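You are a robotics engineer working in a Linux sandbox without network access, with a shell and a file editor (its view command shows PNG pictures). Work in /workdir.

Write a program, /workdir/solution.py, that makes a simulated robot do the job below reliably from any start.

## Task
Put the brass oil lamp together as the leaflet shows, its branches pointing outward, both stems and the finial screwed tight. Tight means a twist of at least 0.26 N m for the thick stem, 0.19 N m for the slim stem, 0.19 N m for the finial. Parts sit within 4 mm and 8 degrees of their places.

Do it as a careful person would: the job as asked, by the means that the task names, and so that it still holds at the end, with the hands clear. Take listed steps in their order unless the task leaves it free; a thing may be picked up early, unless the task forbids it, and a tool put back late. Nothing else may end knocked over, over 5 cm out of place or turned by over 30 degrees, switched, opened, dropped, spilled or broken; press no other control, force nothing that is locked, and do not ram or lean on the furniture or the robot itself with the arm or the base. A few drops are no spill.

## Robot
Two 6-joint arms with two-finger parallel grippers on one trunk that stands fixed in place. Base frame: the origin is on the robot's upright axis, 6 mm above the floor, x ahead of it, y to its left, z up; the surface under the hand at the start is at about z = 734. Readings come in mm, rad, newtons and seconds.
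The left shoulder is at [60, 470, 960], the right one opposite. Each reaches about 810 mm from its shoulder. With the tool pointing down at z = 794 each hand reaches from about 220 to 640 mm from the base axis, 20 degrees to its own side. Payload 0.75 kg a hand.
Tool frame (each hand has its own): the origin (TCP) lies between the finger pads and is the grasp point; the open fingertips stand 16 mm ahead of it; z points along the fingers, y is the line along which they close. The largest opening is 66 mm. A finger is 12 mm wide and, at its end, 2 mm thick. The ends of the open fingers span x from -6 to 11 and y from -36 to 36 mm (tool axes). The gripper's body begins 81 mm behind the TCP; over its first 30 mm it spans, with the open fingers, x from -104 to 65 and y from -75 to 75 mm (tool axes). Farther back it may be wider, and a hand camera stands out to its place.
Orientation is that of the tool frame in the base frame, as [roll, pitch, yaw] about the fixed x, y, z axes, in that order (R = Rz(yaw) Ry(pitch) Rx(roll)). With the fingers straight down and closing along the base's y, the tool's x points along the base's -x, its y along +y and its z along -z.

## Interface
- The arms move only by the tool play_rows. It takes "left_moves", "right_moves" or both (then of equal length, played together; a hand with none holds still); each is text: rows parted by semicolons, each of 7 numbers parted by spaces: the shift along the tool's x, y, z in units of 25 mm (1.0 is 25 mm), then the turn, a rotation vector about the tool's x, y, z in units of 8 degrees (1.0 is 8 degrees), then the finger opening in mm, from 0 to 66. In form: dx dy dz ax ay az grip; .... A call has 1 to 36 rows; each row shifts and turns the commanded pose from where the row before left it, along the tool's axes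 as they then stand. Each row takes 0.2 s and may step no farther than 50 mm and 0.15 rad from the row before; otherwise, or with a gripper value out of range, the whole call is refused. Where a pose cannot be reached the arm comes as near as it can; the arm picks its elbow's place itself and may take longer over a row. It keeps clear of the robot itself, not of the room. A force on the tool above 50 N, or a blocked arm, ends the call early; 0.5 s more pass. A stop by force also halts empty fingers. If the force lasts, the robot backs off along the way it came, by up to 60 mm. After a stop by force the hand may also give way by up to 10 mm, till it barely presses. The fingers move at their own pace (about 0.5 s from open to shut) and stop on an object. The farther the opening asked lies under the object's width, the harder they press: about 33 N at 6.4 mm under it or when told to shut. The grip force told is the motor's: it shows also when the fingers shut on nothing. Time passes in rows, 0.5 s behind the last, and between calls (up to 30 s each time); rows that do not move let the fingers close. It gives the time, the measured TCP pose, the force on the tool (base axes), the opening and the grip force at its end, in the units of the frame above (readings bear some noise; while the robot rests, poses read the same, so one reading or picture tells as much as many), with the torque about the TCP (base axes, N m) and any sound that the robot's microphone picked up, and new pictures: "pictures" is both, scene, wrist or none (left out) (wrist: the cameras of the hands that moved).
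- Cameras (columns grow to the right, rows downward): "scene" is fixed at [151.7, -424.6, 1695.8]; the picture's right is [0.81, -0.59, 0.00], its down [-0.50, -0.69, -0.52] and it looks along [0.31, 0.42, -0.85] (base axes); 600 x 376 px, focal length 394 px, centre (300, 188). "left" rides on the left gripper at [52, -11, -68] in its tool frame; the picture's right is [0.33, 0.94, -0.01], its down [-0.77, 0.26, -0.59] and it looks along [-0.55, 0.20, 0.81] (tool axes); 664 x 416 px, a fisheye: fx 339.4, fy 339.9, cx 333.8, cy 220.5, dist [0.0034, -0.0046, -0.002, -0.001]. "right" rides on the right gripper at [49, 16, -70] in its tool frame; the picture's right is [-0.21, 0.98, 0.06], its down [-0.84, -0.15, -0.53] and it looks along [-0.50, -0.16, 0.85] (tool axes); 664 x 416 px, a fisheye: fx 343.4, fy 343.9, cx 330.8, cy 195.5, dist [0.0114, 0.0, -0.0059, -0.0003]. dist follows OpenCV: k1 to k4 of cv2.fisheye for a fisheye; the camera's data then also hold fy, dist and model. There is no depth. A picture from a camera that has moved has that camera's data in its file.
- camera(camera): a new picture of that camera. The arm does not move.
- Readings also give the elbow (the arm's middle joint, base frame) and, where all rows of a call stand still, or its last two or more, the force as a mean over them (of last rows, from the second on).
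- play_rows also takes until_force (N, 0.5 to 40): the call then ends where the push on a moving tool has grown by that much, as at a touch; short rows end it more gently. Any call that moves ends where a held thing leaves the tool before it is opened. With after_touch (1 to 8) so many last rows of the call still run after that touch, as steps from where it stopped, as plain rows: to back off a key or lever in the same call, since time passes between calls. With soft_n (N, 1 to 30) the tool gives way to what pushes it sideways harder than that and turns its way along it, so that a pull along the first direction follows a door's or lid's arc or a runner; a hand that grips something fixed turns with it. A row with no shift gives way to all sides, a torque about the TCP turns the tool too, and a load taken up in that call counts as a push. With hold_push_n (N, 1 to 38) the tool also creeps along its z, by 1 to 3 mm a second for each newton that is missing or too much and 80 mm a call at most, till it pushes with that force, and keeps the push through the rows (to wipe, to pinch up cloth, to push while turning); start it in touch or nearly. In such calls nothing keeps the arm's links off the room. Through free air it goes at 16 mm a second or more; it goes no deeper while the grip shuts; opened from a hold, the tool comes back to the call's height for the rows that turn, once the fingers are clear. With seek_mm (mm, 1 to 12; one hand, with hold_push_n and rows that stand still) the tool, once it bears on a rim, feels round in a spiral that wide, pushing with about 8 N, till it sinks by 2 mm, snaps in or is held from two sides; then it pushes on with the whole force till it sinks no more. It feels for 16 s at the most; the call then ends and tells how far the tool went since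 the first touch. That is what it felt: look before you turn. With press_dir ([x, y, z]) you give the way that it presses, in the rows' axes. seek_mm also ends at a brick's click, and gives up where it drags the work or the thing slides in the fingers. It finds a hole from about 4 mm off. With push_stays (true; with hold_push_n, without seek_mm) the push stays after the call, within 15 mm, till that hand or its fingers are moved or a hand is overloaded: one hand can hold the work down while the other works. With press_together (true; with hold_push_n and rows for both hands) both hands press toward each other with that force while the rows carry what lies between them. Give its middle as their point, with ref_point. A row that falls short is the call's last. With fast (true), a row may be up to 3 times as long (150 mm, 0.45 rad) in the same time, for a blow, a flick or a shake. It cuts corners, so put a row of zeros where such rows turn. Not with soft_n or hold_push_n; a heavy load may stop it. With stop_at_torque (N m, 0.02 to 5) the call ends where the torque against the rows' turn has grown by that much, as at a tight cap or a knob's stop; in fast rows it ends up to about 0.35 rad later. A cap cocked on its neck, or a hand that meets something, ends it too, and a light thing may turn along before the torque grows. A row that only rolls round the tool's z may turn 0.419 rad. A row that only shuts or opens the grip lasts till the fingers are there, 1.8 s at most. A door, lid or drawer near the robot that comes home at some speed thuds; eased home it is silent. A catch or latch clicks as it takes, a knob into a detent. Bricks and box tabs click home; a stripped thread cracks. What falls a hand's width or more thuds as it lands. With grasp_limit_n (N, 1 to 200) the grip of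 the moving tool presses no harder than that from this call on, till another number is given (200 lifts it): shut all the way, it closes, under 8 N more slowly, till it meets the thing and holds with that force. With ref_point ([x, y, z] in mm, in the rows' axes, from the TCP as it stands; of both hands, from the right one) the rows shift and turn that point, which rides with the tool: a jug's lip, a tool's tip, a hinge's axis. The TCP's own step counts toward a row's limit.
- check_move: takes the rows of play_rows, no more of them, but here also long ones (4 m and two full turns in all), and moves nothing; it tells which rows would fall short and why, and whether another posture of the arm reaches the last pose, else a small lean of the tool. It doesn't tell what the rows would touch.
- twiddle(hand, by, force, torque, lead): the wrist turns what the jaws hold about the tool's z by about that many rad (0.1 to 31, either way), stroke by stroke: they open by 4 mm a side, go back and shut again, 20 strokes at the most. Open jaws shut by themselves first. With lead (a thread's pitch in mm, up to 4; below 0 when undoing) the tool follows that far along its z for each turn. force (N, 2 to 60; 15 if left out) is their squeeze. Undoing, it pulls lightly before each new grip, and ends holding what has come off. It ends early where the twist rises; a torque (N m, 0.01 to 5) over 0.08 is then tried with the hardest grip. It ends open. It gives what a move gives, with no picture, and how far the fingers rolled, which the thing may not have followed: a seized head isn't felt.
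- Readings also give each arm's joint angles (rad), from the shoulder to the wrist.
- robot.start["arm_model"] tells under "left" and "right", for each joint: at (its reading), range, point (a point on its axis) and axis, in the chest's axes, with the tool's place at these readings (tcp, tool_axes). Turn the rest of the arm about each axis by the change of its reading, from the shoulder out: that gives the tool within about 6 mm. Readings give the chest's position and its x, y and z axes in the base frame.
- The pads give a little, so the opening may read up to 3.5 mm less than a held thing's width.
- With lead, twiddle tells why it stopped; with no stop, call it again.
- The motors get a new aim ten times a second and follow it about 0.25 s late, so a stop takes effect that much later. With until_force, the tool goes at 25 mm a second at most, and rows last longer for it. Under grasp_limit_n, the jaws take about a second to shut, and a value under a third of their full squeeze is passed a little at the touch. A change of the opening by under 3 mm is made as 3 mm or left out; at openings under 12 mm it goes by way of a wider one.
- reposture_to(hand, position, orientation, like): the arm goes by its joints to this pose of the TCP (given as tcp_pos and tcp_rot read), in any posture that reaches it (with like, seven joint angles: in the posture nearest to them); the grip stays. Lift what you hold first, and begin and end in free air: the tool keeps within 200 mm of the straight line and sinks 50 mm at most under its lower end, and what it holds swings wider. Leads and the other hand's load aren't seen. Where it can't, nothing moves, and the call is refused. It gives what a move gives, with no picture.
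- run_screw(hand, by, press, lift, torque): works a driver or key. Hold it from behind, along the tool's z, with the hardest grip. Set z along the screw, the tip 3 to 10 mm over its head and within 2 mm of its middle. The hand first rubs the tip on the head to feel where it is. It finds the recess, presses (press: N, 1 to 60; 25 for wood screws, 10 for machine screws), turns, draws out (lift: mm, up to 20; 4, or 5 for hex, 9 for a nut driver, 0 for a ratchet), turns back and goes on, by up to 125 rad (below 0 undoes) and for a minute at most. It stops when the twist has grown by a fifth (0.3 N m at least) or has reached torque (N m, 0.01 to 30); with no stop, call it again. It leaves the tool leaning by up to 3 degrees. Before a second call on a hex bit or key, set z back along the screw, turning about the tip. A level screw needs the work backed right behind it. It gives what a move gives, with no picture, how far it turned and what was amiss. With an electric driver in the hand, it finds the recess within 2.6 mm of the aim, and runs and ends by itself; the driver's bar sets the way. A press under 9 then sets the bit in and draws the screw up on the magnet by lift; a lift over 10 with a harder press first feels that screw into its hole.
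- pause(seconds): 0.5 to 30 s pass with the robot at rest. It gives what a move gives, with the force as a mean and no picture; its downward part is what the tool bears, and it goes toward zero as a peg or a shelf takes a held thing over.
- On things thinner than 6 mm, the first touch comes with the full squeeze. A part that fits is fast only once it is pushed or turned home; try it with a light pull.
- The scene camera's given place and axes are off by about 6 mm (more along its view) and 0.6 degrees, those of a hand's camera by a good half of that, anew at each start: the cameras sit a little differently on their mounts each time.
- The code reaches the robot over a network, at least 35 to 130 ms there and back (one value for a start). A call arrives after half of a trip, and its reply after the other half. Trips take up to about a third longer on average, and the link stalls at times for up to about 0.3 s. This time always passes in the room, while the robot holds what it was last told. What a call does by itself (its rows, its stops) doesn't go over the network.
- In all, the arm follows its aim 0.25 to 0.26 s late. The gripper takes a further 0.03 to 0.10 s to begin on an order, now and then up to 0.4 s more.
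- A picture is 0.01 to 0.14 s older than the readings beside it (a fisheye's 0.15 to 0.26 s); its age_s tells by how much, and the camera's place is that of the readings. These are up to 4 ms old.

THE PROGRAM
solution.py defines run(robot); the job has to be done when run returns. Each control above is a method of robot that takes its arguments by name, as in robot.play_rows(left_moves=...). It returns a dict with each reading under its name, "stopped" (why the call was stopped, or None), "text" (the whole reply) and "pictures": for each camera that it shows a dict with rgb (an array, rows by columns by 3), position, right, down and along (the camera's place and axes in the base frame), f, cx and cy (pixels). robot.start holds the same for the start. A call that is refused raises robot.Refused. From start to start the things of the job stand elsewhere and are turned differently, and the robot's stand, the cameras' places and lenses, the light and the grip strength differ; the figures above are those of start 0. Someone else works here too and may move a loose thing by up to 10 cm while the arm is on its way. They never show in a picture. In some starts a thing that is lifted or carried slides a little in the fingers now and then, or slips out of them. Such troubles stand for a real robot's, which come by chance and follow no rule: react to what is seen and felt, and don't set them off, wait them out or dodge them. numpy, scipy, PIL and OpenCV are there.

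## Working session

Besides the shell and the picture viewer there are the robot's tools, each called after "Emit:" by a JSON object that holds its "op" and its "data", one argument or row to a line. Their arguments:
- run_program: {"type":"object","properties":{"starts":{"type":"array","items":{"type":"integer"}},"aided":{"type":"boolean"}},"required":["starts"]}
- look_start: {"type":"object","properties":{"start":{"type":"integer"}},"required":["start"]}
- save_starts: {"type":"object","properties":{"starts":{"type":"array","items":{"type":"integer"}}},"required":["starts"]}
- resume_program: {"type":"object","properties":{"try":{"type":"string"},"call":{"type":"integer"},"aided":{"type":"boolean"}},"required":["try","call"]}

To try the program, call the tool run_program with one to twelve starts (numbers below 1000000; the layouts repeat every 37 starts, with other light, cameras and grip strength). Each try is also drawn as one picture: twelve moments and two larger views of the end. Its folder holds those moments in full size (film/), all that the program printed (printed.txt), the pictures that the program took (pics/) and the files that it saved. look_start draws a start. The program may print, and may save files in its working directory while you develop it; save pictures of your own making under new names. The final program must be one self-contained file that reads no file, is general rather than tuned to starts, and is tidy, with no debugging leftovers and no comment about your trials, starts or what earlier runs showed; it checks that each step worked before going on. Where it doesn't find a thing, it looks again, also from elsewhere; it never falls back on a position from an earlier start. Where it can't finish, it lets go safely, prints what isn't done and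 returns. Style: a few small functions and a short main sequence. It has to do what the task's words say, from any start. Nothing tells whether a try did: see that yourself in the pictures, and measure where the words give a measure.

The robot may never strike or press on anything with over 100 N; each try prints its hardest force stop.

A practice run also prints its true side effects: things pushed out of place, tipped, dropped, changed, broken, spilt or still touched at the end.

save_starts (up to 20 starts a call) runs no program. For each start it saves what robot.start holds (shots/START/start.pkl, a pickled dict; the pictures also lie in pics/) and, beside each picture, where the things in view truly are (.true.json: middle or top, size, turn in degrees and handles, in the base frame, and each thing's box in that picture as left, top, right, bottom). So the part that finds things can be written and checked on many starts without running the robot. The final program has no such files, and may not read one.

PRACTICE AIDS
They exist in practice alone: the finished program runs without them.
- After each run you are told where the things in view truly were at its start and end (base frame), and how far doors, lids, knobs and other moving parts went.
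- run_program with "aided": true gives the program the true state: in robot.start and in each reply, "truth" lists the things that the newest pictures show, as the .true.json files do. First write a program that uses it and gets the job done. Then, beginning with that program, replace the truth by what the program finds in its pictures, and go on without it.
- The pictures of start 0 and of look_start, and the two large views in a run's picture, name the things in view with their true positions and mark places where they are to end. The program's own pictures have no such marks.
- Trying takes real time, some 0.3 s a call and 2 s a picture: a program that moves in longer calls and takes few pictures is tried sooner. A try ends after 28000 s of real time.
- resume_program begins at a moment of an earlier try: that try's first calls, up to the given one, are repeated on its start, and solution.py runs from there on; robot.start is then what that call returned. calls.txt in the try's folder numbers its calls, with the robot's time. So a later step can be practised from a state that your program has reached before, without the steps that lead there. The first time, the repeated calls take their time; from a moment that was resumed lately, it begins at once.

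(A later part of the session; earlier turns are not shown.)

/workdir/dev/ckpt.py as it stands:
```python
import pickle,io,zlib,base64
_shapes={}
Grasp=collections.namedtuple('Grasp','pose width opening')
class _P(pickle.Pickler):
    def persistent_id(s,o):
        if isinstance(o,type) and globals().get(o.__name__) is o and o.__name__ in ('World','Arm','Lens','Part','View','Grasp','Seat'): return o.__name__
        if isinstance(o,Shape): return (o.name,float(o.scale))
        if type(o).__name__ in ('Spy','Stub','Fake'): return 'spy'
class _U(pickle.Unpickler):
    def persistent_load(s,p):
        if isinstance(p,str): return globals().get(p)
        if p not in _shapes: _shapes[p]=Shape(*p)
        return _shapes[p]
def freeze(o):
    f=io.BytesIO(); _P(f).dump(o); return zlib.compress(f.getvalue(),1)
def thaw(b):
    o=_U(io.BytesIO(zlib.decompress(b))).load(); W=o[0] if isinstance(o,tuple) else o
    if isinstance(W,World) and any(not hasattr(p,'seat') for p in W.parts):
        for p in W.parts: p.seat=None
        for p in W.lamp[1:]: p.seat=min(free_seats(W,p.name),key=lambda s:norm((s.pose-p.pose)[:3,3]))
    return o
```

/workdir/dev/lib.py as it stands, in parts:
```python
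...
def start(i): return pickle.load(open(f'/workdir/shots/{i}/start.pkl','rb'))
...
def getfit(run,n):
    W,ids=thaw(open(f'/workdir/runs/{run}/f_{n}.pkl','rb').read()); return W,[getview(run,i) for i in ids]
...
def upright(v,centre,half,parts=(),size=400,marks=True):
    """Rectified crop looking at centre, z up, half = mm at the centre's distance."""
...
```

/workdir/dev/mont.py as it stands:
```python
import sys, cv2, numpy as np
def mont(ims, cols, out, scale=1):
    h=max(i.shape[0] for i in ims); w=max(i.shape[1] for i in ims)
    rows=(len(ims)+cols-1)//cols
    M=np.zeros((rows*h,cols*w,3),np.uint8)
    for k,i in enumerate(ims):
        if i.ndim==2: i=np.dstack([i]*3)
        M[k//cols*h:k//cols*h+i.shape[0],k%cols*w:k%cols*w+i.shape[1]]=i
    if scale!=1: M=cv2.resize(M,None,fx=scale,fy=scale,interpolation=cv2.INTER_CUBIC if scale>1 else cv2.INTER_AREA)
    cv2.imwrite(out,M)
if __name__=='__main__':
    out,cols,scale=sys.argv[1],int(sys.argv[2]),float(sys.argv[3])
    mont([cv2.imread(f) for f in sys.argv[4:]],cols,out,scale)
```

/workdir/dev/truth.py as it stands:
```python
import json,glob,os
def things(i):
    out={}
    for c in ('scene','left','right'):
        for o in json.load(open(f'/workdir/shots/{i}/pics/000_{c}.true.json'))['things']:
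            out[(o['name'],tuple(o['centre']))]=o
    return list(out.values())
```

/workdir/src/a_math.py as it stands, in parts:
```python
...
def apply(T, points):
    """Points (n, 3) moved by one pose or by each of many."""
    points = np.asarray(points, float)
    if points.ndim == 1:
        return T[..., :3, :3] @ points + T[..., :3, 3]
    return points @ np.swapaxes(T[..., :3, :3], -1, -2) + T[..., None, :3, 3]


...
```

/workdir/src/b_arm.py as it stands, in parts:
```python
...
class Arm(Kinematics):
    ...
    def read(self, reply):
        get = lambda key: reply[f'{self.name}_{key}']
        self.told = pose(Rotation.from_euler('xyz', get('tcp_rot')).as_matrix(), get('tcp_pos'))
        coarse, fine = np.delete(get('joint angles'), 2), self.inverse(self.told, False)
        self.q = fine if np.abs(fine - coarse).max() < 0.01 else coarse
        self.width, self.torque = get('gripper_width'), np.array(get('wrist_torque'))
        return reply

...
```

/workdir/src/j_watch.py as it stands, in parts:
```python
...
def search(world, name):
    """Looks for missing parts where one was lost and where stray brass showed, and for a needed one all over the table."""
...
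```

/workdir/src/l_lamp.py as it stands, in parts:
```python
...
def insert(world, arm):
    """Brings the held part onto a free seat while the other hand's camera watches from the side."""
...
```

View /workdir/runs/030_start2/film.png

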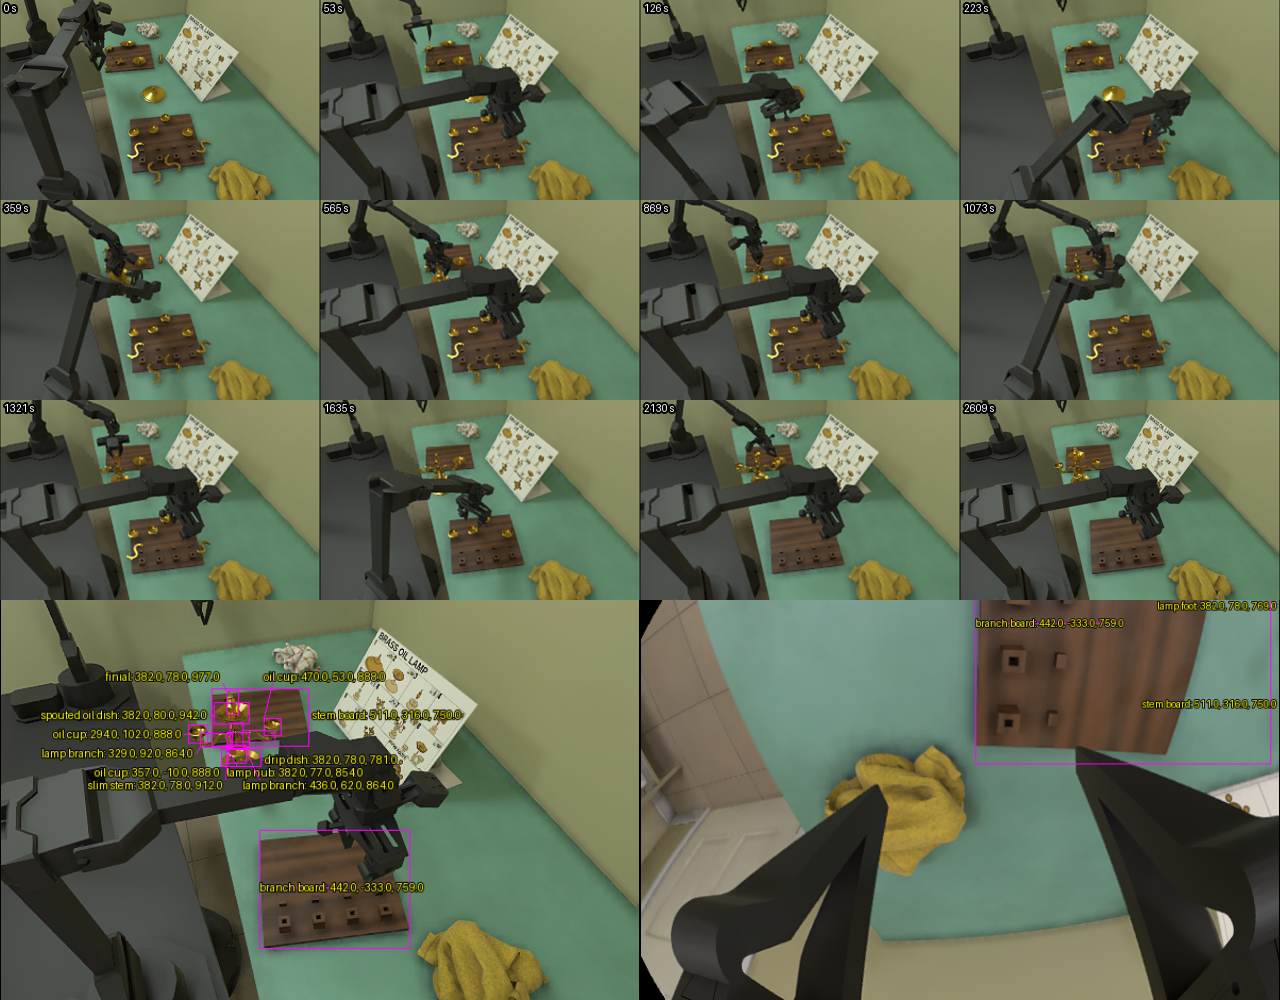

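```bash
cd /workdir && cat dev/sf.py; for s in 9 3 6; do echo "## $s"; grep bench runs/030_start$s/printed.txt; sed -n '/== .* finial/,$p' runs/030_start$s/printed.txt | grep -E "sunk|in hand.*off|seize|>>|trying" | sed 's/  */ /g; s/in hand \[[^]]*\]//' | cut -c1-150 | head -60; done
```

```text
"""sf.py run half n1 n2 ... : montage of fits"""
from lib import *
run=sys.argv[1]; half=float(sys.argv[2]); ims=[]
for n in sys.argv[3:]:
    W,V=getfit(run,n); P=allparts(W)
    c=apply(P[-1].pose,np.array([0,0,0.]))
    for v in V:
        im=upright(v,c,half,P,380); cv2.putText(im,f'{n}:{v.id} {v.arm.name}',(4,14),0,.45,(255,255,255)); ims.append(im)
while len(ims)%4: ims.append(ims[0]*0)
cv2.imwrite('/workdir/tmp/sf.png',np.vstack([np.hstack(ims[i:i+4]) for i in range(0,len(ims),4)]))
## 9
90 bench [ 746.95    1.01  549.37  165.75    0.09  521.95 -423.92    0.1     0.  ] 0.5483273813775046
1370 seize left <finial [535.7 76.9 770.2] tilt 99.6> width 25.2 25.0 tool z [-0.17 -0.41 -0.9 ] at [-11. 3. 14.]
1381  off [ 1.51 -0.26 27.83 -0.01 0.01] like 0.98 0.83 lamp [ 422.11 -112.63 745.92]
1390 sunk [ 0.59 -0.74 9.12] lean 80
1394  off [-0.59 -0.13 10.11 -0.02 -0.05] like 0.78 0.69 lamp [ 422.02 -113.08 745.72]
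1404  off [ 3.14 -1.78 26.17 0.01 0.01] like 0.93 0.88 lamp [ 422.32 -113.05 746.11]
1412 sunk [ 0.66 -0.57 9.03] lean 77
1416  off [ 0.88 -0.96 10.39 -0.05 -0.12] like 0.93 0.88 lamp [ 422.31 -111.76 745.52]
1426  off [ 0.33 -1.45 31.26 -0.01 0. ] like 0.97 0.79 lamp [ 421.91 -112.96 745.91]
1435 sunk [ 0.45 -0.23 9.02] lean 71
1439  off [ 0.13 1.6 11.45 -0.02 -0.06] like 0.89 0.66 lamp [ 421.83 -113.15 745.73]
1449  off [-0.96 -0.7 31.44 0. 0.04] like 0.98 0.78 lamp [ 421.84 -112.8 745.97]
1459 sunk [0.37 0.19 8.37] lean 71
1463  off [ 0.68 -0.88 8.96 -0.01 -0. ] like 0.89 0.72 lamp [ 422.22 -112.05 745.66]
finial: the finial does not go onto its seat; trying again
1495 seize left <finial [508.4 57.2 770.4] tilt 99.3> width 25.1 25.0 tool z [ 0.3 -0.59 -0.75] at [-8. 0. 15.]
1507  off [-0.49 1.13 25.41 -0.01 0.04] like 0.96 0.76 lamp [ 422.21 -112.66 745.9 ]
1511 sunk [ 0.26 -0.76 9.17] lean 63
1515  off [ 0.57 -0.67 8.55 -0.02 0.04] like 0.95 0.04 lamp [ 422.56 -113.14 746.19]
1525  off [ 1.07 2.73 29.55 0.01 -0.05] like 0.90 0.69 lamp [ 422.75 -112.49 745.66]
1535 sunk [0.94 0.04 8.03] lean 61
1539  off [-0.06 0.97 7.97 0.01 -0. ] like 0.74 0.89 lamp [ 423.37 -111.08 745.41]
1549  off [ 1.74 1.98 29.83 -0. -0.02] like 0.89 0.75 lamp [ 422.49 -112.27 745.77]
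1558 sunk [-0.38 0.65 9.3 ] lean 62
1562  off [-2.1 -0.43 9.72 -0.01 0. ] like 0.93 0.34 lamp [ 422.63 -112.82 745.71]
1572  off [ 1.24 3.67 35.68 0.03 -0.04] like 0.90 0.53 lamp [ 422.49 -111.74 745.53]
1580 sunk [ 0.11 -0.79 9.9 ] lean 61
1584  off [-1.21 -0.89 9.93 0.01 -0.01] like 0.50 0.89 lamp [ 423.37 -110.99 745.21]
finial: the finial does not go onto its seat; trying again
1618 seize left <finial [510.5 67.3 786.5] tilt 0.0> width 25.2 25.0 tool z [ 0.74 -0.2 -0.64] at [-2. -7. 16.]
1630  off [-1.65 2.09 20.75 -0. 0. ] like 0.95 0.88 lamp [ 422.11 -112.92 746.54]
1637 sunk [ 0.66 -0.42 8.33] lean 50
1641  off [-0.85 1.54 8.99 0.01 0. ] like 0.74 0.84 lamp [ 421.14 -113.06 746.5 ]
1651  off [-2.74 1.43 31.71 0.04 -0. ] like 0.92 0.88 lamp [ 421.48 -112.94 746.27]
1660 sunk [ 1.08 -0.94 7.97] lean 49
1664  off [-0.68 1.73 8.62 0. 0.01] like 0.49 0.80 lamp [ 420.93 -112.14 746.01]
1674  off [-0.24 0.59 22.69 0.04 -0.02] like 0.92 0.90 lamp [ 421.39 -112.7 746.25]
1683 sunk [1.54 1.39 7.73] lean 47
1687  off [-0.68 1.19 8.46 -0. 0. ] like 0.79 0.84 lamp [ 421.45 -113.24 746.22]
1697  off [-0.86 2.17 19.29 0.03 -0.01] like 0.95 0.82 lamp [ 421.16 -112.88 746.27]
1708 sunk [ 0.56 -1.05 7.62] lean 47
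1712  off [-0.11 1.31 8.4 0. 0. ] like 0.00 0.88 lamp [ 421.23 -112.8 745.98]
finial: the finial does not go onto its seat; trying again
1746 seize left <finial [509.2 56.3 786.6] tilt 0.0> width 25.6 25.0 tool z [ 0.72 -0.27 -0.64] at [ 6. -4. 16.]
1758  off [-1.68 0.21 19.21 0.01 -0.01] like 0.94 0.84 lamp [ 420.5 -113.44 746.05]
1767 sunk [ 0.94 -1.52 8.19] lean 50
1771  off [-1.53 0.03 9.11 -0.01 0. ] like 0.74 0.73 lamp [ 420.08 -113.23 745.92]
1781  off [-0.38 -0.77 29.43 0.03 0.04] like 0.96 0.88 lamp [ 420.97 -113.12 746.44]
1792 sunk [ 0.25 -0.27 7.5 ] lean 48
1796  off [-1.12 -0.01 8.2 -0. -0.01] like 0.49 0.76 lamp [ 421.09 -112.96 746.13]
1806  off [-3.15 -0.83 22.28 0.02 0.03] like 0.95 0.89 lamp [ 420.68 -113.37 746.04]
1816 sunk [ 0.99 -0.45 9.02] lean 48
1820  off [-1.64 0.24 9.09 -0.01 -0. ] like 0.74 0.72 lamp [ 420.06 -112.99 746.06]
1830  off [-1.34 0.86 21.37 0.03 0.03] like 0.95 0.89 lamp [ 420.65 -113.41 746.52]
1843 sunk [ 1.71 -1.44 8.64] lean 47
1847  off [-1.51 -0.01 8.87 0. 0. ] like 0.49 0.82 lamp [ 420.69 -112.21 745.76]
finial: the finial does not go onto its seat; trying again
1881 seize left <finial [450.7 117. 786.4] tilt 0.0> width 25.5 25.0 tool z [ 0.77 -0.03 -0.64] at [ 2. 7. 16.]
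1893  off [ 2.17 -2.04 24.58 0.01 0. ] like 0.94 0.74 lamp [ 420.37 -112.84 746.09]
1899 sunk [ 0.86 -1.28 8.26] lean 50
1903  off [ 0.13 -1.47 9.19 0.01 -0.01] like 0.49 0.50 lamp [ 419.9 -113.13 745.78]
## 3
90 bench [ 743.24    1.05  510.24  352.19   -0.16  442.75 -275.16   -0.07    0.  ] 0.5951655520988642
1564 seize left <finial [460.4 246.1 766.6] tilt 99.7> width 26.2 26.1 tool z [-0.02 0.39 -0.92] at [-11. 3. 15.]
1576  off [-0.45 -2.36 26.94 0.01 -0.02] like 0.73 0.78 lamp [368.76 77.39 743.08]
1585 sunk [-0.05 -2.43 8.42] lean 79
1589  off [ 0.29 -2.82 7.83 0.02 0.02] like 0.88 0.00 lamp [368.64 77.34 743.12]
1599  off [ 2.18 2.13 30.77 -0.02 -0.04] like 0.74 0.83 lamp [369.15 77.58 742.98]
1607 sunk [ 0.28 -2.2 8.84] lean 78
1611  off [-1.86 -2.54 8.91 0.01 -0.01] like 0.87 0.83 lamp [369.1 76.86 743.1 ]
1621  off [-1.17 -2.29 8.46 0.02 -0.01] like 0.85 0.81 lamp [368.83 77.28 743.35]
 >> 1622 play_rows stopped in row 5 (left hand): the arm was blocked; the commanded pose is now the measured one
finial: stopped in row 5 (left hand): the arm was blocked; the commanded pose is now the measured one; trying again
## 6
90 bench [ 742.78    1.    528.24  303.16   -0.09  527.68 -341.65   -0.07    0.  ] 0.6160871222486137
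1393 seize left <finial [483.1 206. 765.7] tilt 99.3> width 24.8 24.9 tool z [ 0.06 -0.76 -0.65] at [-7. -2. 16.]
1404  off [ 2.18 3.64 29.62 0.01 -0.01] like 0.84 0.93 lamp [427.64 118.7 741.21]
1412 sunk [-0.03 -1.01 9.33] lean 49
1416  off [ 0.37 -0.69 8.32 0.01 -0.02] like 0.69 0.68 lamp [426.84 117.75 741.63]
1426  off [-0.55 6. 31.81 0. -0. ] like 0.87 0.92 lamp [425.52 119.03 741.04]
1435 sunk [ 0.7 -0.81 9.7 ] lean 48
1439  off [-0.88 0.21 8.47 0.02 -0.02] like 0.88 0.50 lamp [425.37 119.34 741.17]
1449  off [-0.4 1.46 30.86 0.01 0. ] like 0.78 0.92 lamp [425.17 119.51 741.11]
1458 sunk [ 0.07 -0.66 9.79] lean 48
1462  off [-1.15 -1.19 7.75 0.02 -0.05] like 0.52 0.66 lamp [424.63 118.59 741.73]
1472  off [ 0.69 2.59 31.39 -0.01 0.03] like 0.84 0.92 lamp [425.17 119.67 741.08]
1480 sunk [0.94 0.46 9.67] lean 48
1484  off [-1.2 -0.55 8.13 0.02 -0.04] like 0.87 0.31 lamp [424.3 119.17 741.6 ]
finial: the finial does not go onto its seat; trying again
1516 seize left <finial [571.1 356.8 780.9] tilt 0.0> width 25.2 24.9 tool z [ 0. 0. -1.] at [-0. -0. 20.]
1528  off [ 2.62 1.56 28.2 -0.01 0. ] like 0.93 0.93 lamp [423.09 119.42 741.47]
1534 sunk [ 0.19 -0.34 9.38] lean 1
1538  off [-0.02 -0.22 9.49 0.01 0. ] like 0.91 0.89 lamp [423.28 119.31 741.32]
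1549  off [ 2.2 1.03 30.13 -0. 0. ] like 0.71 0.82 lamp [422.28 119.54 741.65]
1557 sunk [-0.18 -0.06 9.31] lean 2
1561  off [ 0.04 -0.75 9.17 -0.01 0. ] like 0.86 0.22 lamp [422.42 119.27 741.49]
1571  off [ 1.39 3.52 29.93 0.03 -0.01] like 0.80 0.69 lamp [421.53 119.66 741.15]
1580 sunk [ 0.25 -0.72 9.3 ] lean 2
1584  off [-0.25 0.19 8.8 0. 0.01] like 0.91 0.64 lamp [421.83 119.1 741.51]
1594  off [ 2.48 2.76 29.21 0.01 -0.01] like 0.95 0.70 lamp [420.88 120.6 741.41]
1603 sunk [-1.4 -0.56 9.03] lean 2
1607  off [-0.11 -0.99 9.36 -0. 0.01] like 0.79 0.57 lamp [421.15 120.91 741.05]
finial: the finial does not go onto its seat; trying again
1640 seize left <finial [541.4 390.1 781.1] tilt 0.0> width 25.2 24.9 tool z [ 0. 0. -1.] at [ 0. -0. 20.]
1652  off [-5.57 -2.95 26.18 -0. -0.02] like 0.96 0.90 lamp [416.61 126.15 740.66]
1659 sunk [ 0.11 -0.13 10.22] lean 1
1663  off [ 1.21 0.75 11.17 0.01 0.02] like 0.84 0.86 lamp [416.41 125.85 740.99]
1673  off [-0.03 -0.1 9.38 -0. -0. ] like 0.96 0.92 lamp [417.29 123.3 741.72]
1687 sunk [ 0.18 -0.54 14.91] lean 2
1691  off [-0.52 0.11 7.92 0.01 0.01] like 0.92 0.84 lamp [417.94 123.25 742.44]
1701  off [-2.23 -0.48 33.96 0.01 0.05] like 0.94 0.53 lamp [418. 124. 741.14]
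1709 sunk [-0.5 -0.36 9.8 ] lean 1
1713  off [ 0.75 1.05 8.65 -0. -0.02] like 0.93 0.44 lamp [417.78 123.72 741.32]
1723  off [-2.9 1.61 25.76 -0.01 0.03] like 0.96 0.77 lamp [417.21 124.15 741.43]
1733 sunk [-1.16 0.19 10.2 ] lean 1
1737  off [-0.44 0.79 9.02 0. 0.01] like 0.92 0.89 lamp [417.55 124.24 741.38]
finial: the finial does not go onto its seat; trying again
finial: the finial is not where it was; trying again
finial: the finial is not where it was; trying again
finial: the finial is not where it was; trying again
finial: the finial is not where it was; trying again
finial: the finial cannot be grasped; trying again
```

```bash
cd /workdir/dev && python3 sf.py 030_start6 45 1528 1538 1673 && cp ../tmp/sf.png ../tmp/sf6.png && python3 sf.py 030_start2 45 1353 1364 1515; sed -n '/1731 /,/1838 /p' ../runs/030_start6/printed.txt | cut -c1-170 | head -30
```

```text
1731    creep 0.6,0.1,4.1 -0.7,-0.2,2.2
1733   sunk [-1.16  0.19 10.2 ] lean 1
1737   in hand [-0.76  0.25  1.24  0.01  0.02  0.  ] off [-0.44  0.79  9.02  0.    0.01] like 0.92 0.89 lamp [417.55 124.24 741.38]
finial: the finial does not go onto its seat; trying again
   at 1738 ['mount', 'insert']
== 1738 finial t=2902 real=3679
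1761    finial        [-1.2  0. ] <finial [298.6 -17.5 751.4] tilt 108.4> 4059
1761    finial        [0. 0.] <finial [296.9 -18.7 750.8] tilt 111.3> 4059
1780    finial        [-1.2  0. ] <finial [484.7 139.4 749.3] tilt 89.3> 2137
1780    finial        [ 0.  -1.2] <finial [467.5 159.3 757.1] tilt 125.1> 2137
1819    finial        [-1.2 -1.2] <finial [460.5  61.4 754.2] tilt 99.1> 715
1819    finial        [-1.2 -1.2] <finial [463.9  67.7 772.5] tilt 39.2> 715
1838    finial        [0.5  0.54] <finial [ 551.7 -610.4  794.5] tilt 116.6> 408
```

View /workdir/tmp/sf6.png

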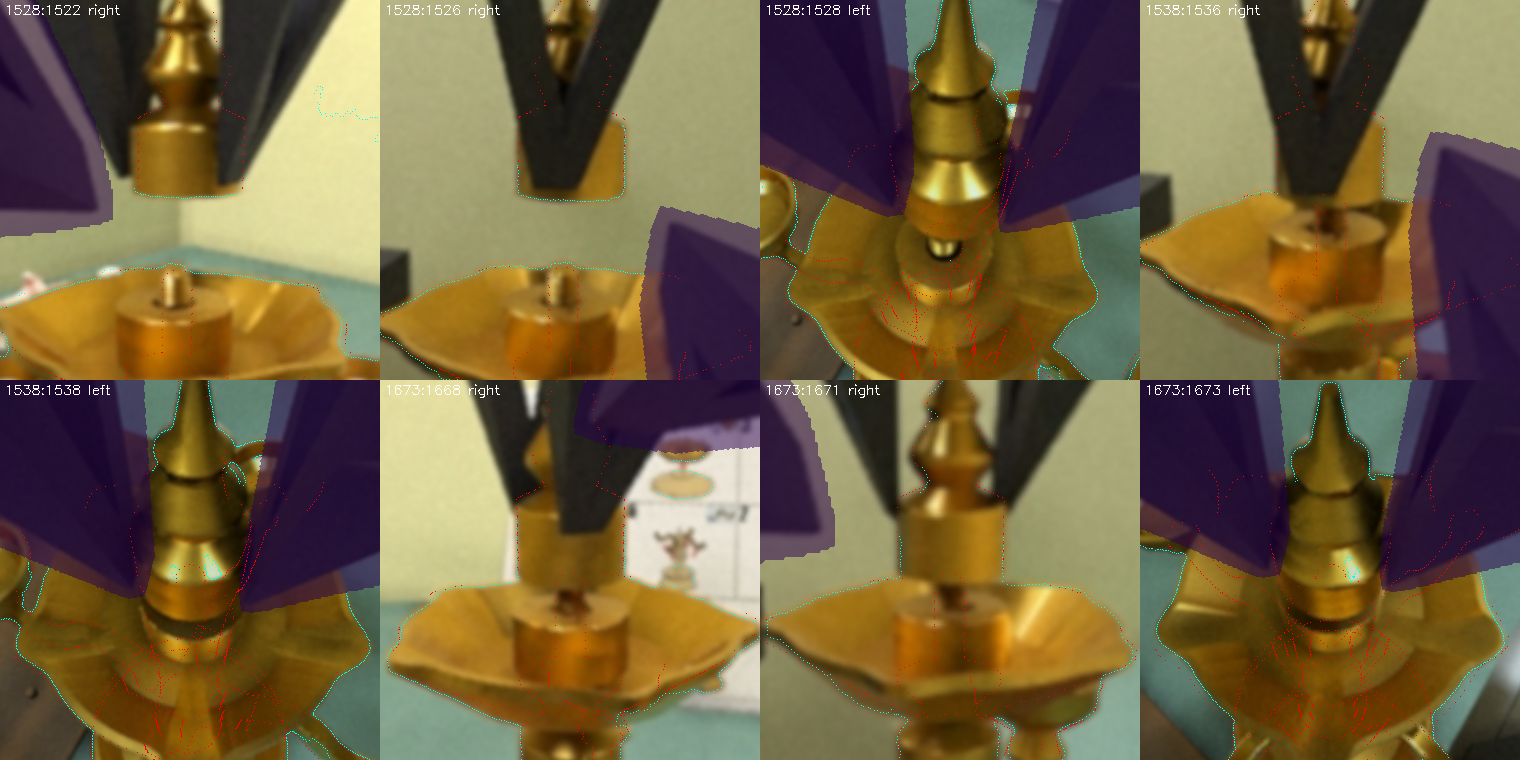

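View /workdir/tmp/sf.png

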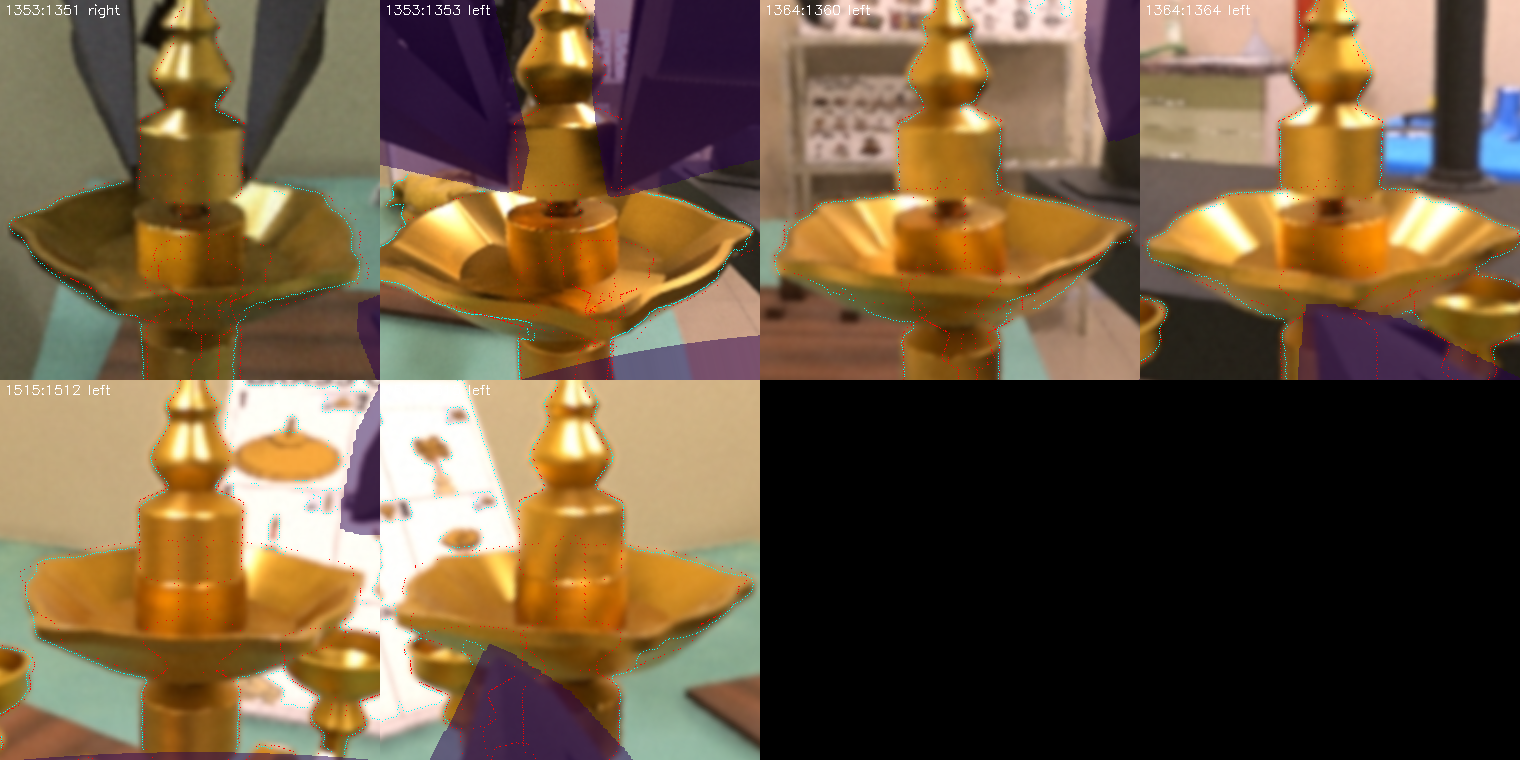

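```bash
cd /workdir && for d in runs/029_start[145] runs/030_start*; do echo "## $d $(grep bench $d/printed.txt | cut -c1-30)"; grep -E "inspect (thick|slim|finial|spouted|hub|drip)|stroke|tighten" $d/printed.txt | sed 's/  */ /g' | awk '/stroke/{s=$0; sub(/^[^[]*\[/,"",s); sub(/\].*/,"",s); n+=split(s,a," "); next} {if(n)print "     rad", n*0.6; n=0; print}' | cut -c1-80; done
```

```text
## runs/029_start1 88 bench [ 745.24    1.06  499
260 inspect drip dish [ 0.73 -0.92 0.1 0. -0. 0. ] 0.81 lamp [385.2 75.82 744.13
314 inspect thick stem [0.17 0.27 5.14 0. 0.01 0. ] 0.92 lamp [386.03 76.19 744.
     rad 27.6
424 tighten 8 0.33 0.11
429 tighten 18 0.51 0.11
438 inspect thick stem [-0.43 0.47 -0.54 0.01 0.01 0. ] 0.93 lamp [385.84 75.53 
500 inspect hub [ 1.14 -1.37 -0.2 -0.01 -0.01 0. ] 0.69 lamp [385.81 76.24 744.1
574 inspect slim stem [-0.01 0.38 3.87 0. -0. -0. ] 0.85 lamp [385.82 75.83 743.
     rad 27.6
685 tighten 8 0.3 0.1
690 tighten 18 0.27 0.1
695 tighten 30 0.27 0.1
704 inspect slim stem [-0.11 0.83 -1.53 -0.01 -0.01 -0. ] 0.75 lamp [385.89 75.7
## runs/029_start4 88 bench [ 737.74    1.03  570
200 inspect drip dish [ 0.53 0.71 0.38 -0.02 0. 0. ] 0.63 lamp [ 398.45 -101.64 
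300 inspect thick stem [-0.03 0.25 4.11 -0. -0. -0. ] 0.89 lamp [ 398.59 -101.01
     rad 23.4
394 tighten 8 0.56 0.1
404 inspect thick stem [-0.51 0.19 -0.93 -0. -0. -0. ] 0.96 lamp [ 397.83 -102.1
466 inspect hub [ 0.89 -0.91 -1.06 0. 0.01 0. ] 0.79 lamp [ 397.94 -102.27 737.0
522 inspect slim stem [-0.27 -0.79 3.06 -0. 0. -0. ] 0.78 lamp [ 398.56 -104.16 
     rad 25.2
631 tighten 8 0.17 0.11
636 tighten 18 0.3 0.11
641 tighten 30 -0.02 0.11
     rad 1.8
647 tighten 8 0.32 0.11
652 tighten 18 0.22 0.11
657 tighten 30 0.24 0.11
666 inspect slim stem [-0.33 0.07 -1.54 0. -0.01 -0. ] 0.91 lamp [ 397.75 -105.2
## runs/029_start5 88 bench [ 738.49    1.06  434
193 inspect drip dish [-0.16 0.1 0.09 0. -0.01 0. ] 0.88 lamp [391.69 -90.86 737
248 inspect thick stem [ 0.19 -0.54 4.5 -0.01 0.01 -0. ] 0.9 lamp [392.78 -90.92
     rad 25.2
355 tighten 8 0.9 0.12
364 inspect thick stem [ 0.51 -0.4 -0.71 -0.02 -0.01 -0. ] 0.83 lamp [390.98 -92
456 inspect hub [ 0.26 1.16 -0.26 -0. -0. 0. ] 0.67 lamp [391.38 -93.58 737.01]
510 inspect slim stem [ 0.46 -0.45 3.4 0. -0.01 -0. ] 0.83 lamp [391.67 -92.92 7
     rad 25.2
618 tighten 8 0.27 0.12
623 tighten 18 0.48 0.12
632 inspect slim stem [ 0.47 -0.31 -2.2 0.01 0. -0. ] 0.82 lamp [390.54 -93.89 7
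## runs/030_start2 90 bench [ 740.06    0.97  506
217 inspect drip dish [-0.08 0.17 -0.29 0.01 -0. -0. ] 0.86 lamp [380.13 79.65 7
271 inspect thick stem [-0.16 -0.07 4.49 0.01 -0. 0. ] 0.89 lamp [380.49 79.63 7
     rad 22.8
365 tighten 4 0.86 0.1
374 inspect thick stem [-0.38 -0.34 -0.15 0.01 0. -0. ] 0.96 lamp [378.27 79.61 
432 inspect hub [ 0.48 -0.87 0.16 -0. 0. -0. ] 0.85 lamp [378.57 79.81 738.36]
485 inspect slim stem [-0.5 -0.19 3.82 0. -0.01 -0. ] 0.93 lamp [378.76 79.47 73
     rad 22.8
579 tighten 4 0.51 0.1
588 inspect slim stem [-0.66 -0.16 -0.62 0. -0. -0. ] 0.89 lamp [378.34 79.31 73
1287 inspect spouted dish [ 0.12 -0.69 -1.09 -0.01 -0. 0. ] 0.85 lamp [379.74 78
1364 inspect finial [-0.7 -0.22 5.49 0. -0.02 -0. ] 0.95 lamp [379.65 79.23 739.
     rad 33.6
1506 tighten 4 0.55 0.1
1515 inspect finial [-0.15 -0.64 -0.06 -0.01 0. 0. ] 0.75 lamp [378.71 79.36 738
## runs/030_start3 90 bench [ 743.24    1.05  510
198 inspect drip dish [ 0.08 -0.85 0.2 -0.01 0.01 0. ] 0.9 lamp [369.61 74.21 74
251 inspect thick stem [ 0.44 0.2 6.22 0.01 -0. 0. ] 0.95 lamp [369.12 74.22 741
     rad 29.4
376 tighten 4 0.87 0.12
386 inspect thick stem [ 0.02 0.15 -0.05 0. 0. 0. ] 0.96 lamp [370.1 75.22 741.6
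446 inspect hub [ 0.22 0.5 -0.04 -0.01 -0. 0. ] 0.73 lamp [369.68 76.35 741.3 ]
590 inspect slim stem [ 0.61 0.99 5.59 0.01 -0.01 -0. ] 0.95 lamp [370.3 76.05 7
     rad 29.4
716 tighten 4 0.55 0.11
725 inspect slim stem [ 0.56 0.64 -0.58 0. 0. 0. ] 0.87 lamp [369.4 76.56 741.48
1547 inspect spouted dish [ 0.59 1.22 -1.14 -0.01 0. 0. ] 0.82 lamp [370.23 76.6
## runs/030_start6 90 bench [ 742.78    1.    528
217 inspect drip dish [-0.03 0.96 0.05 0. 0.01 -0. ] 0.72 lamp [428.69 115.8 741
272 inspect thick stem [0.49 0.44 4.84 0. 0. 0. ] 0.96 lamp [429.24 115.72 741.4
     rad 24.6
377 tighten 4 0.6 0.1
386 inspect thick stem [-0.19 0.49 -0.12 -0.01 -0. 0. ] 0.94 lamp [424.91 117.72
452 inspect hub [0.27 0.54 1.11 0.02 0. 0. ] 0.68 lamp [426.35 115.93 740.28]
505 inspect slim stem [ 0.39 -0.31 4.34 0.01 -0.01 0. ] 0.87 lamp [425.51 116.73
     rad 24
610 tighten 4 0.42 0.09
619 inspect slim stem [ 0.56 -0.54 -0.83 0.01 0.01 -0. ] 0.95 lamp [425.13 117.3
1374 inspect spouted dish [ 0.01 0.48 -1.02 0. 0.01 -0. ] 0.87 lamp [426.43 116.
## runs/030_start9 90 bench [ 746.95    1.01  549
373 inspect drip dish [-1.12 -0.81 0.62 -0. -0.01 0. ] 0.79 lamp [ 423.28 -113.2
427 inspect thick stem [ 0.62 0.69 5.38 -0. 0. 0. ] 0.93 lamp [ 423.26 -112.93 7
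     rad 27.6
537 tighten 4 1.03 0.1
546 inspect thick stem [ 0.1 0.83 -0.09 0.01 0.01 0. ] 0.91 lamp [ 423.56 -113.5
599 inspect hub [-0.47 0.74 0.18 0. -0. -0. ] 0.94 lamp [ 423.31 -112.84 745.59]
651 inspect slim stem [0.45 0.11 4.88 0.01 0.01 0. ] 0.97 lamp [ 422.43 -112.6 7
     rad 27.6
762 tighten 4 0.71 0.08
771 inspect slim stem [ 0.27 -0.2 -0.28 -0. 0. -0. ] 0.88 lamp [ 423.5 -112.7 74
1352 inspect spouted dish [ 0.41 -0.5 -1.21 -0. 0.01 0. ] 0.94 lamp [ 422.53 -11
```

```bash
cd /workdir && for d in runs/029_start[145] runs/030_start*; do echo "## $d"; awk '/^==/{name=$3 $4; sub(/t=.*/,"",name)} /sunk|wiggled/{l=l" "$0; next} /in hand.*off/{if(l){s=$0; sub(/.*off/,"off",s); sub(/like.*/,"",s); if(name!="finial")print name, l, s}; l=""}' $d/printed.txt | sed 's/  */ /g; s/\[ /[/g' | cut -c1-150; done | grep -E "##|stem|dish|hub"
```

```text
## runs/029_start1
dripdish 245 sunk [0.1 0.18 -0.86] lean 1 off [0.11 -0.65 0.01 -0. -0.01] 
thickstem 299 sunk [0.31 -0.54 5.58] lean 39 off [1.88 0.35 4.74 0. -0.04] 
hub 485 sunk [-0.17 -0.6 0.07] lean 12 off [0.67 -0.56 0.43 0. -0. ] 
slimstem 559 sunk [0.97 -0.35 4.58] lean 51 off [0.82 1.95 3.92 -0. -0.01] 
## runs/029_start4
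dripdish 154 sunk [2.02 1.77 28.07] lean 11 off [1.56 -1.1 28.38 0. 0.01] 
dripdish 186 sunk [-0.36 0.91 0.27] lean 11 off [3.15 -0.53 0.5 0. -0.02] 
thickstem 261 sunk [2.45 1.93 9.81] lean 39 off [1.25 -2.44 8.5 0.01 -0.01] 
thickstem 285 sunk [-0.19 0.23 4.82] lean 39 off [0.66 0.23 3.93 -0.01 -0.04] 
hub 450 sunk [1.37 -0.46 -0.61] lean 2 off [-0.16 -0.48 -0.8 0. 0.02] 
slimstem 508 sunk [-0.22 -1.55 4.36] lean 51 off [-0.48 -0.62 3.45 -0. 0.01] 
## runs/029_start5
dripdish 179 sunk [-0.28 1.05 -0.46] lean 1 off [0.2 -0.04 -0.48 -0. -0.01] 
thickstem 234 sunk [0.34 -0. 5.69] lean 60 off [0.4 -0.67 4.48 -0.01 0.01] 
hub 442 sunk [-0.58 0.04 -0.23] lean 30 off [-0.63 1.09 -0.32 0. -0.02] 
slimstem 496 sunk [1.42 0.12 3.37] lean 79 off [-0.75 0.32 3.37 0.01 0.01] 
spouteddish 1440 sunk [0.08 0.37 -2.78] lean 2 off [0.43 -0.2 -3.21 -0. 0. ] 
## runs/030_start2
dripdish 202 sunk [0.68 -0.36 -0.48] lean 1 off [0.12 -0.67 -0.15 0.01 0.01] 
thickstem 257 sunk [0.32 -0.43 5.6 ] lean 42 off [0.47 0.03 3.98 -0.01 -0.03] 
hub 418 sunk [1.29 -0.58 0.1 ] lean 1 off [1.58 0.59 -0.06 0.03 -0.02] 
slimstem 471 sunk [1.09 -0.66 5.35] lean 82 off [2.76 2.29 4.44 0.01 0. ] 
spouteddish 1272 sunk [-0.22 0.87 -0.05] lean 1 off [-1.23 -1.14 -0.7 -0.01 0.01] 
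## runs/030_start3
dripdish 184 sunk [0.73 -0.9 0.42] lean 12 off [-0.53 0.32 -1.79 0. 0.01] 
thickstem 237 sunk [1.11 -0.96 5.43] lean 50 off [0.6 1.84 4.69 0. 0. ] 
hub 432 sunk [-0.14 0.23 0.21] lean 1 off [-0.48 3.69 2.34 0.03 0. ] 
slimstem 576 sunk [0.58 -1.68 7.21] lean 63 off [-0.77 0.68 5.86 -0.03 0.03] 
spouteddish 1331 sunk [0.85 0.75 27.48] lean 1 off [0.97 -0.05 27.12 -0. -0.01] 
spouteddish 1354 sunk [-0.05 0.3 27.21] lean 1 off [1.34 0.2 26.41 -0.05 -0. ] 
spouteddish 1375 sunk [-0.23 -0.16 27.29] lean 2 off [1.62 0.94 26.8 -0. -0. ] 
spouteddish 1397 sunk [0.59 0.33 27.11] lean 1 off [2.54 0.3 26.92 0. 0.01] 
spouteddish 1458 sunk [-0.23 -0.21 27.39] lean 2 off [-0.85 0.34 27.71 0.05 -0.02] 
spouteddish 1481 sunk [-0.46 -0.41 26.92] lean 2 off [-1.25 0.19 26.74 -0. 0. ] 
spouteddish 1504 sunk [-0.46 -0.12 25.51] lean 2 off [0.41 -0.84 25.88 0.01 -0.01] 
spouteddish 1533 sunk [-1.41 -0.55 -0.64] lean 1 off [0.25 -0.04 -1.87 0.03 -0.01] 
## runs/030_start6
dripdish 203 sunk [0.87 -0.22 -0.36] lean 40 off [0.77 -0.36 -0.01 0.01 -0. ] 
thickstem 257 sunk [0.25 -1.4 5.69] lean 50 off [0.66 0.15 4.56 -0. -0.01] 
hub 438 sunk [0.47 0.39 -0.01] lean 40 off [0.41 -1.04 -0.2 0.01 0.01] 
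slimstem 491 sunk [-0.52 -0.45 5.73] lean 62 off [0.89 0.22 4.13 -0. 0.01] 
spouteddish 1360 sunk [-0.19 -0.11 -0.38] lean 11 off [0.38 -0.81 -1.54 0.01 0.01] 
## runs/030_start9
dripdish 359 sunk [0.18 -0.41 -0.37] lean 39 off [0.17 -0.63 -0.16 0. -0. ] 
thickstem 412 sunk [0.11 -0.04 6.54] lean 50 off [1.29 0.11 5.21 -0. -0.04] 
hub 584 sunk [-0. 0.95 22.58] lean 40 585 wiggled [0.07 0.99 0.34] off [-0.33 1.28 0.84 0.03 0.01] 
slimstem 637 sunk [0.72 -1.07 6.22] lean 49 off [1.15 0.07 4.65 -0. 0. ] 
spouteddish 1336 sunk [-0.48 0.34 8.77] lean 40 1337 wiggled [-0.66 0.58 -1.2 ] off [0.02 0.92 -1.16 -0. 0.01] 
```

```bash
cd /workdir/dev && cat > ../tmp/stud.py <<'E'
import sys; sys.path.insert(0,'/workdir/dev')
from lib import *
import re
rows=[]
for s in (2,3,6,9):
    run=f'030_start{s}'; txt=open(f'/workdir/runs/{run}/printed.txt').read(); row=[]
    for name,z in (('spouted dish',92),('finial',92)):
        t=txt[re.search(r'== \d+ '+name,txt).start():]; n=re.search(r'(\d+)   in hand .* off',t).group(1)
        W,V=getfit(run,n); slim=W.lamp[4]
        for v in V[:2]:
            im=upright(v,apply(slim.pose,W.scale*z*Z),16,[slim],380,False); cv2.putText(im,f'{s} {n}:{v.id}',(4,14),0,.45,(255,255,255)); row.append(im)
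    rows.append(np.hstack(row))
cv2.imwrite('/workdir/tmp/sf.png',np.vstack(rows))
E
python3 ../tmp/stud.py
```

```text
(no output)
```

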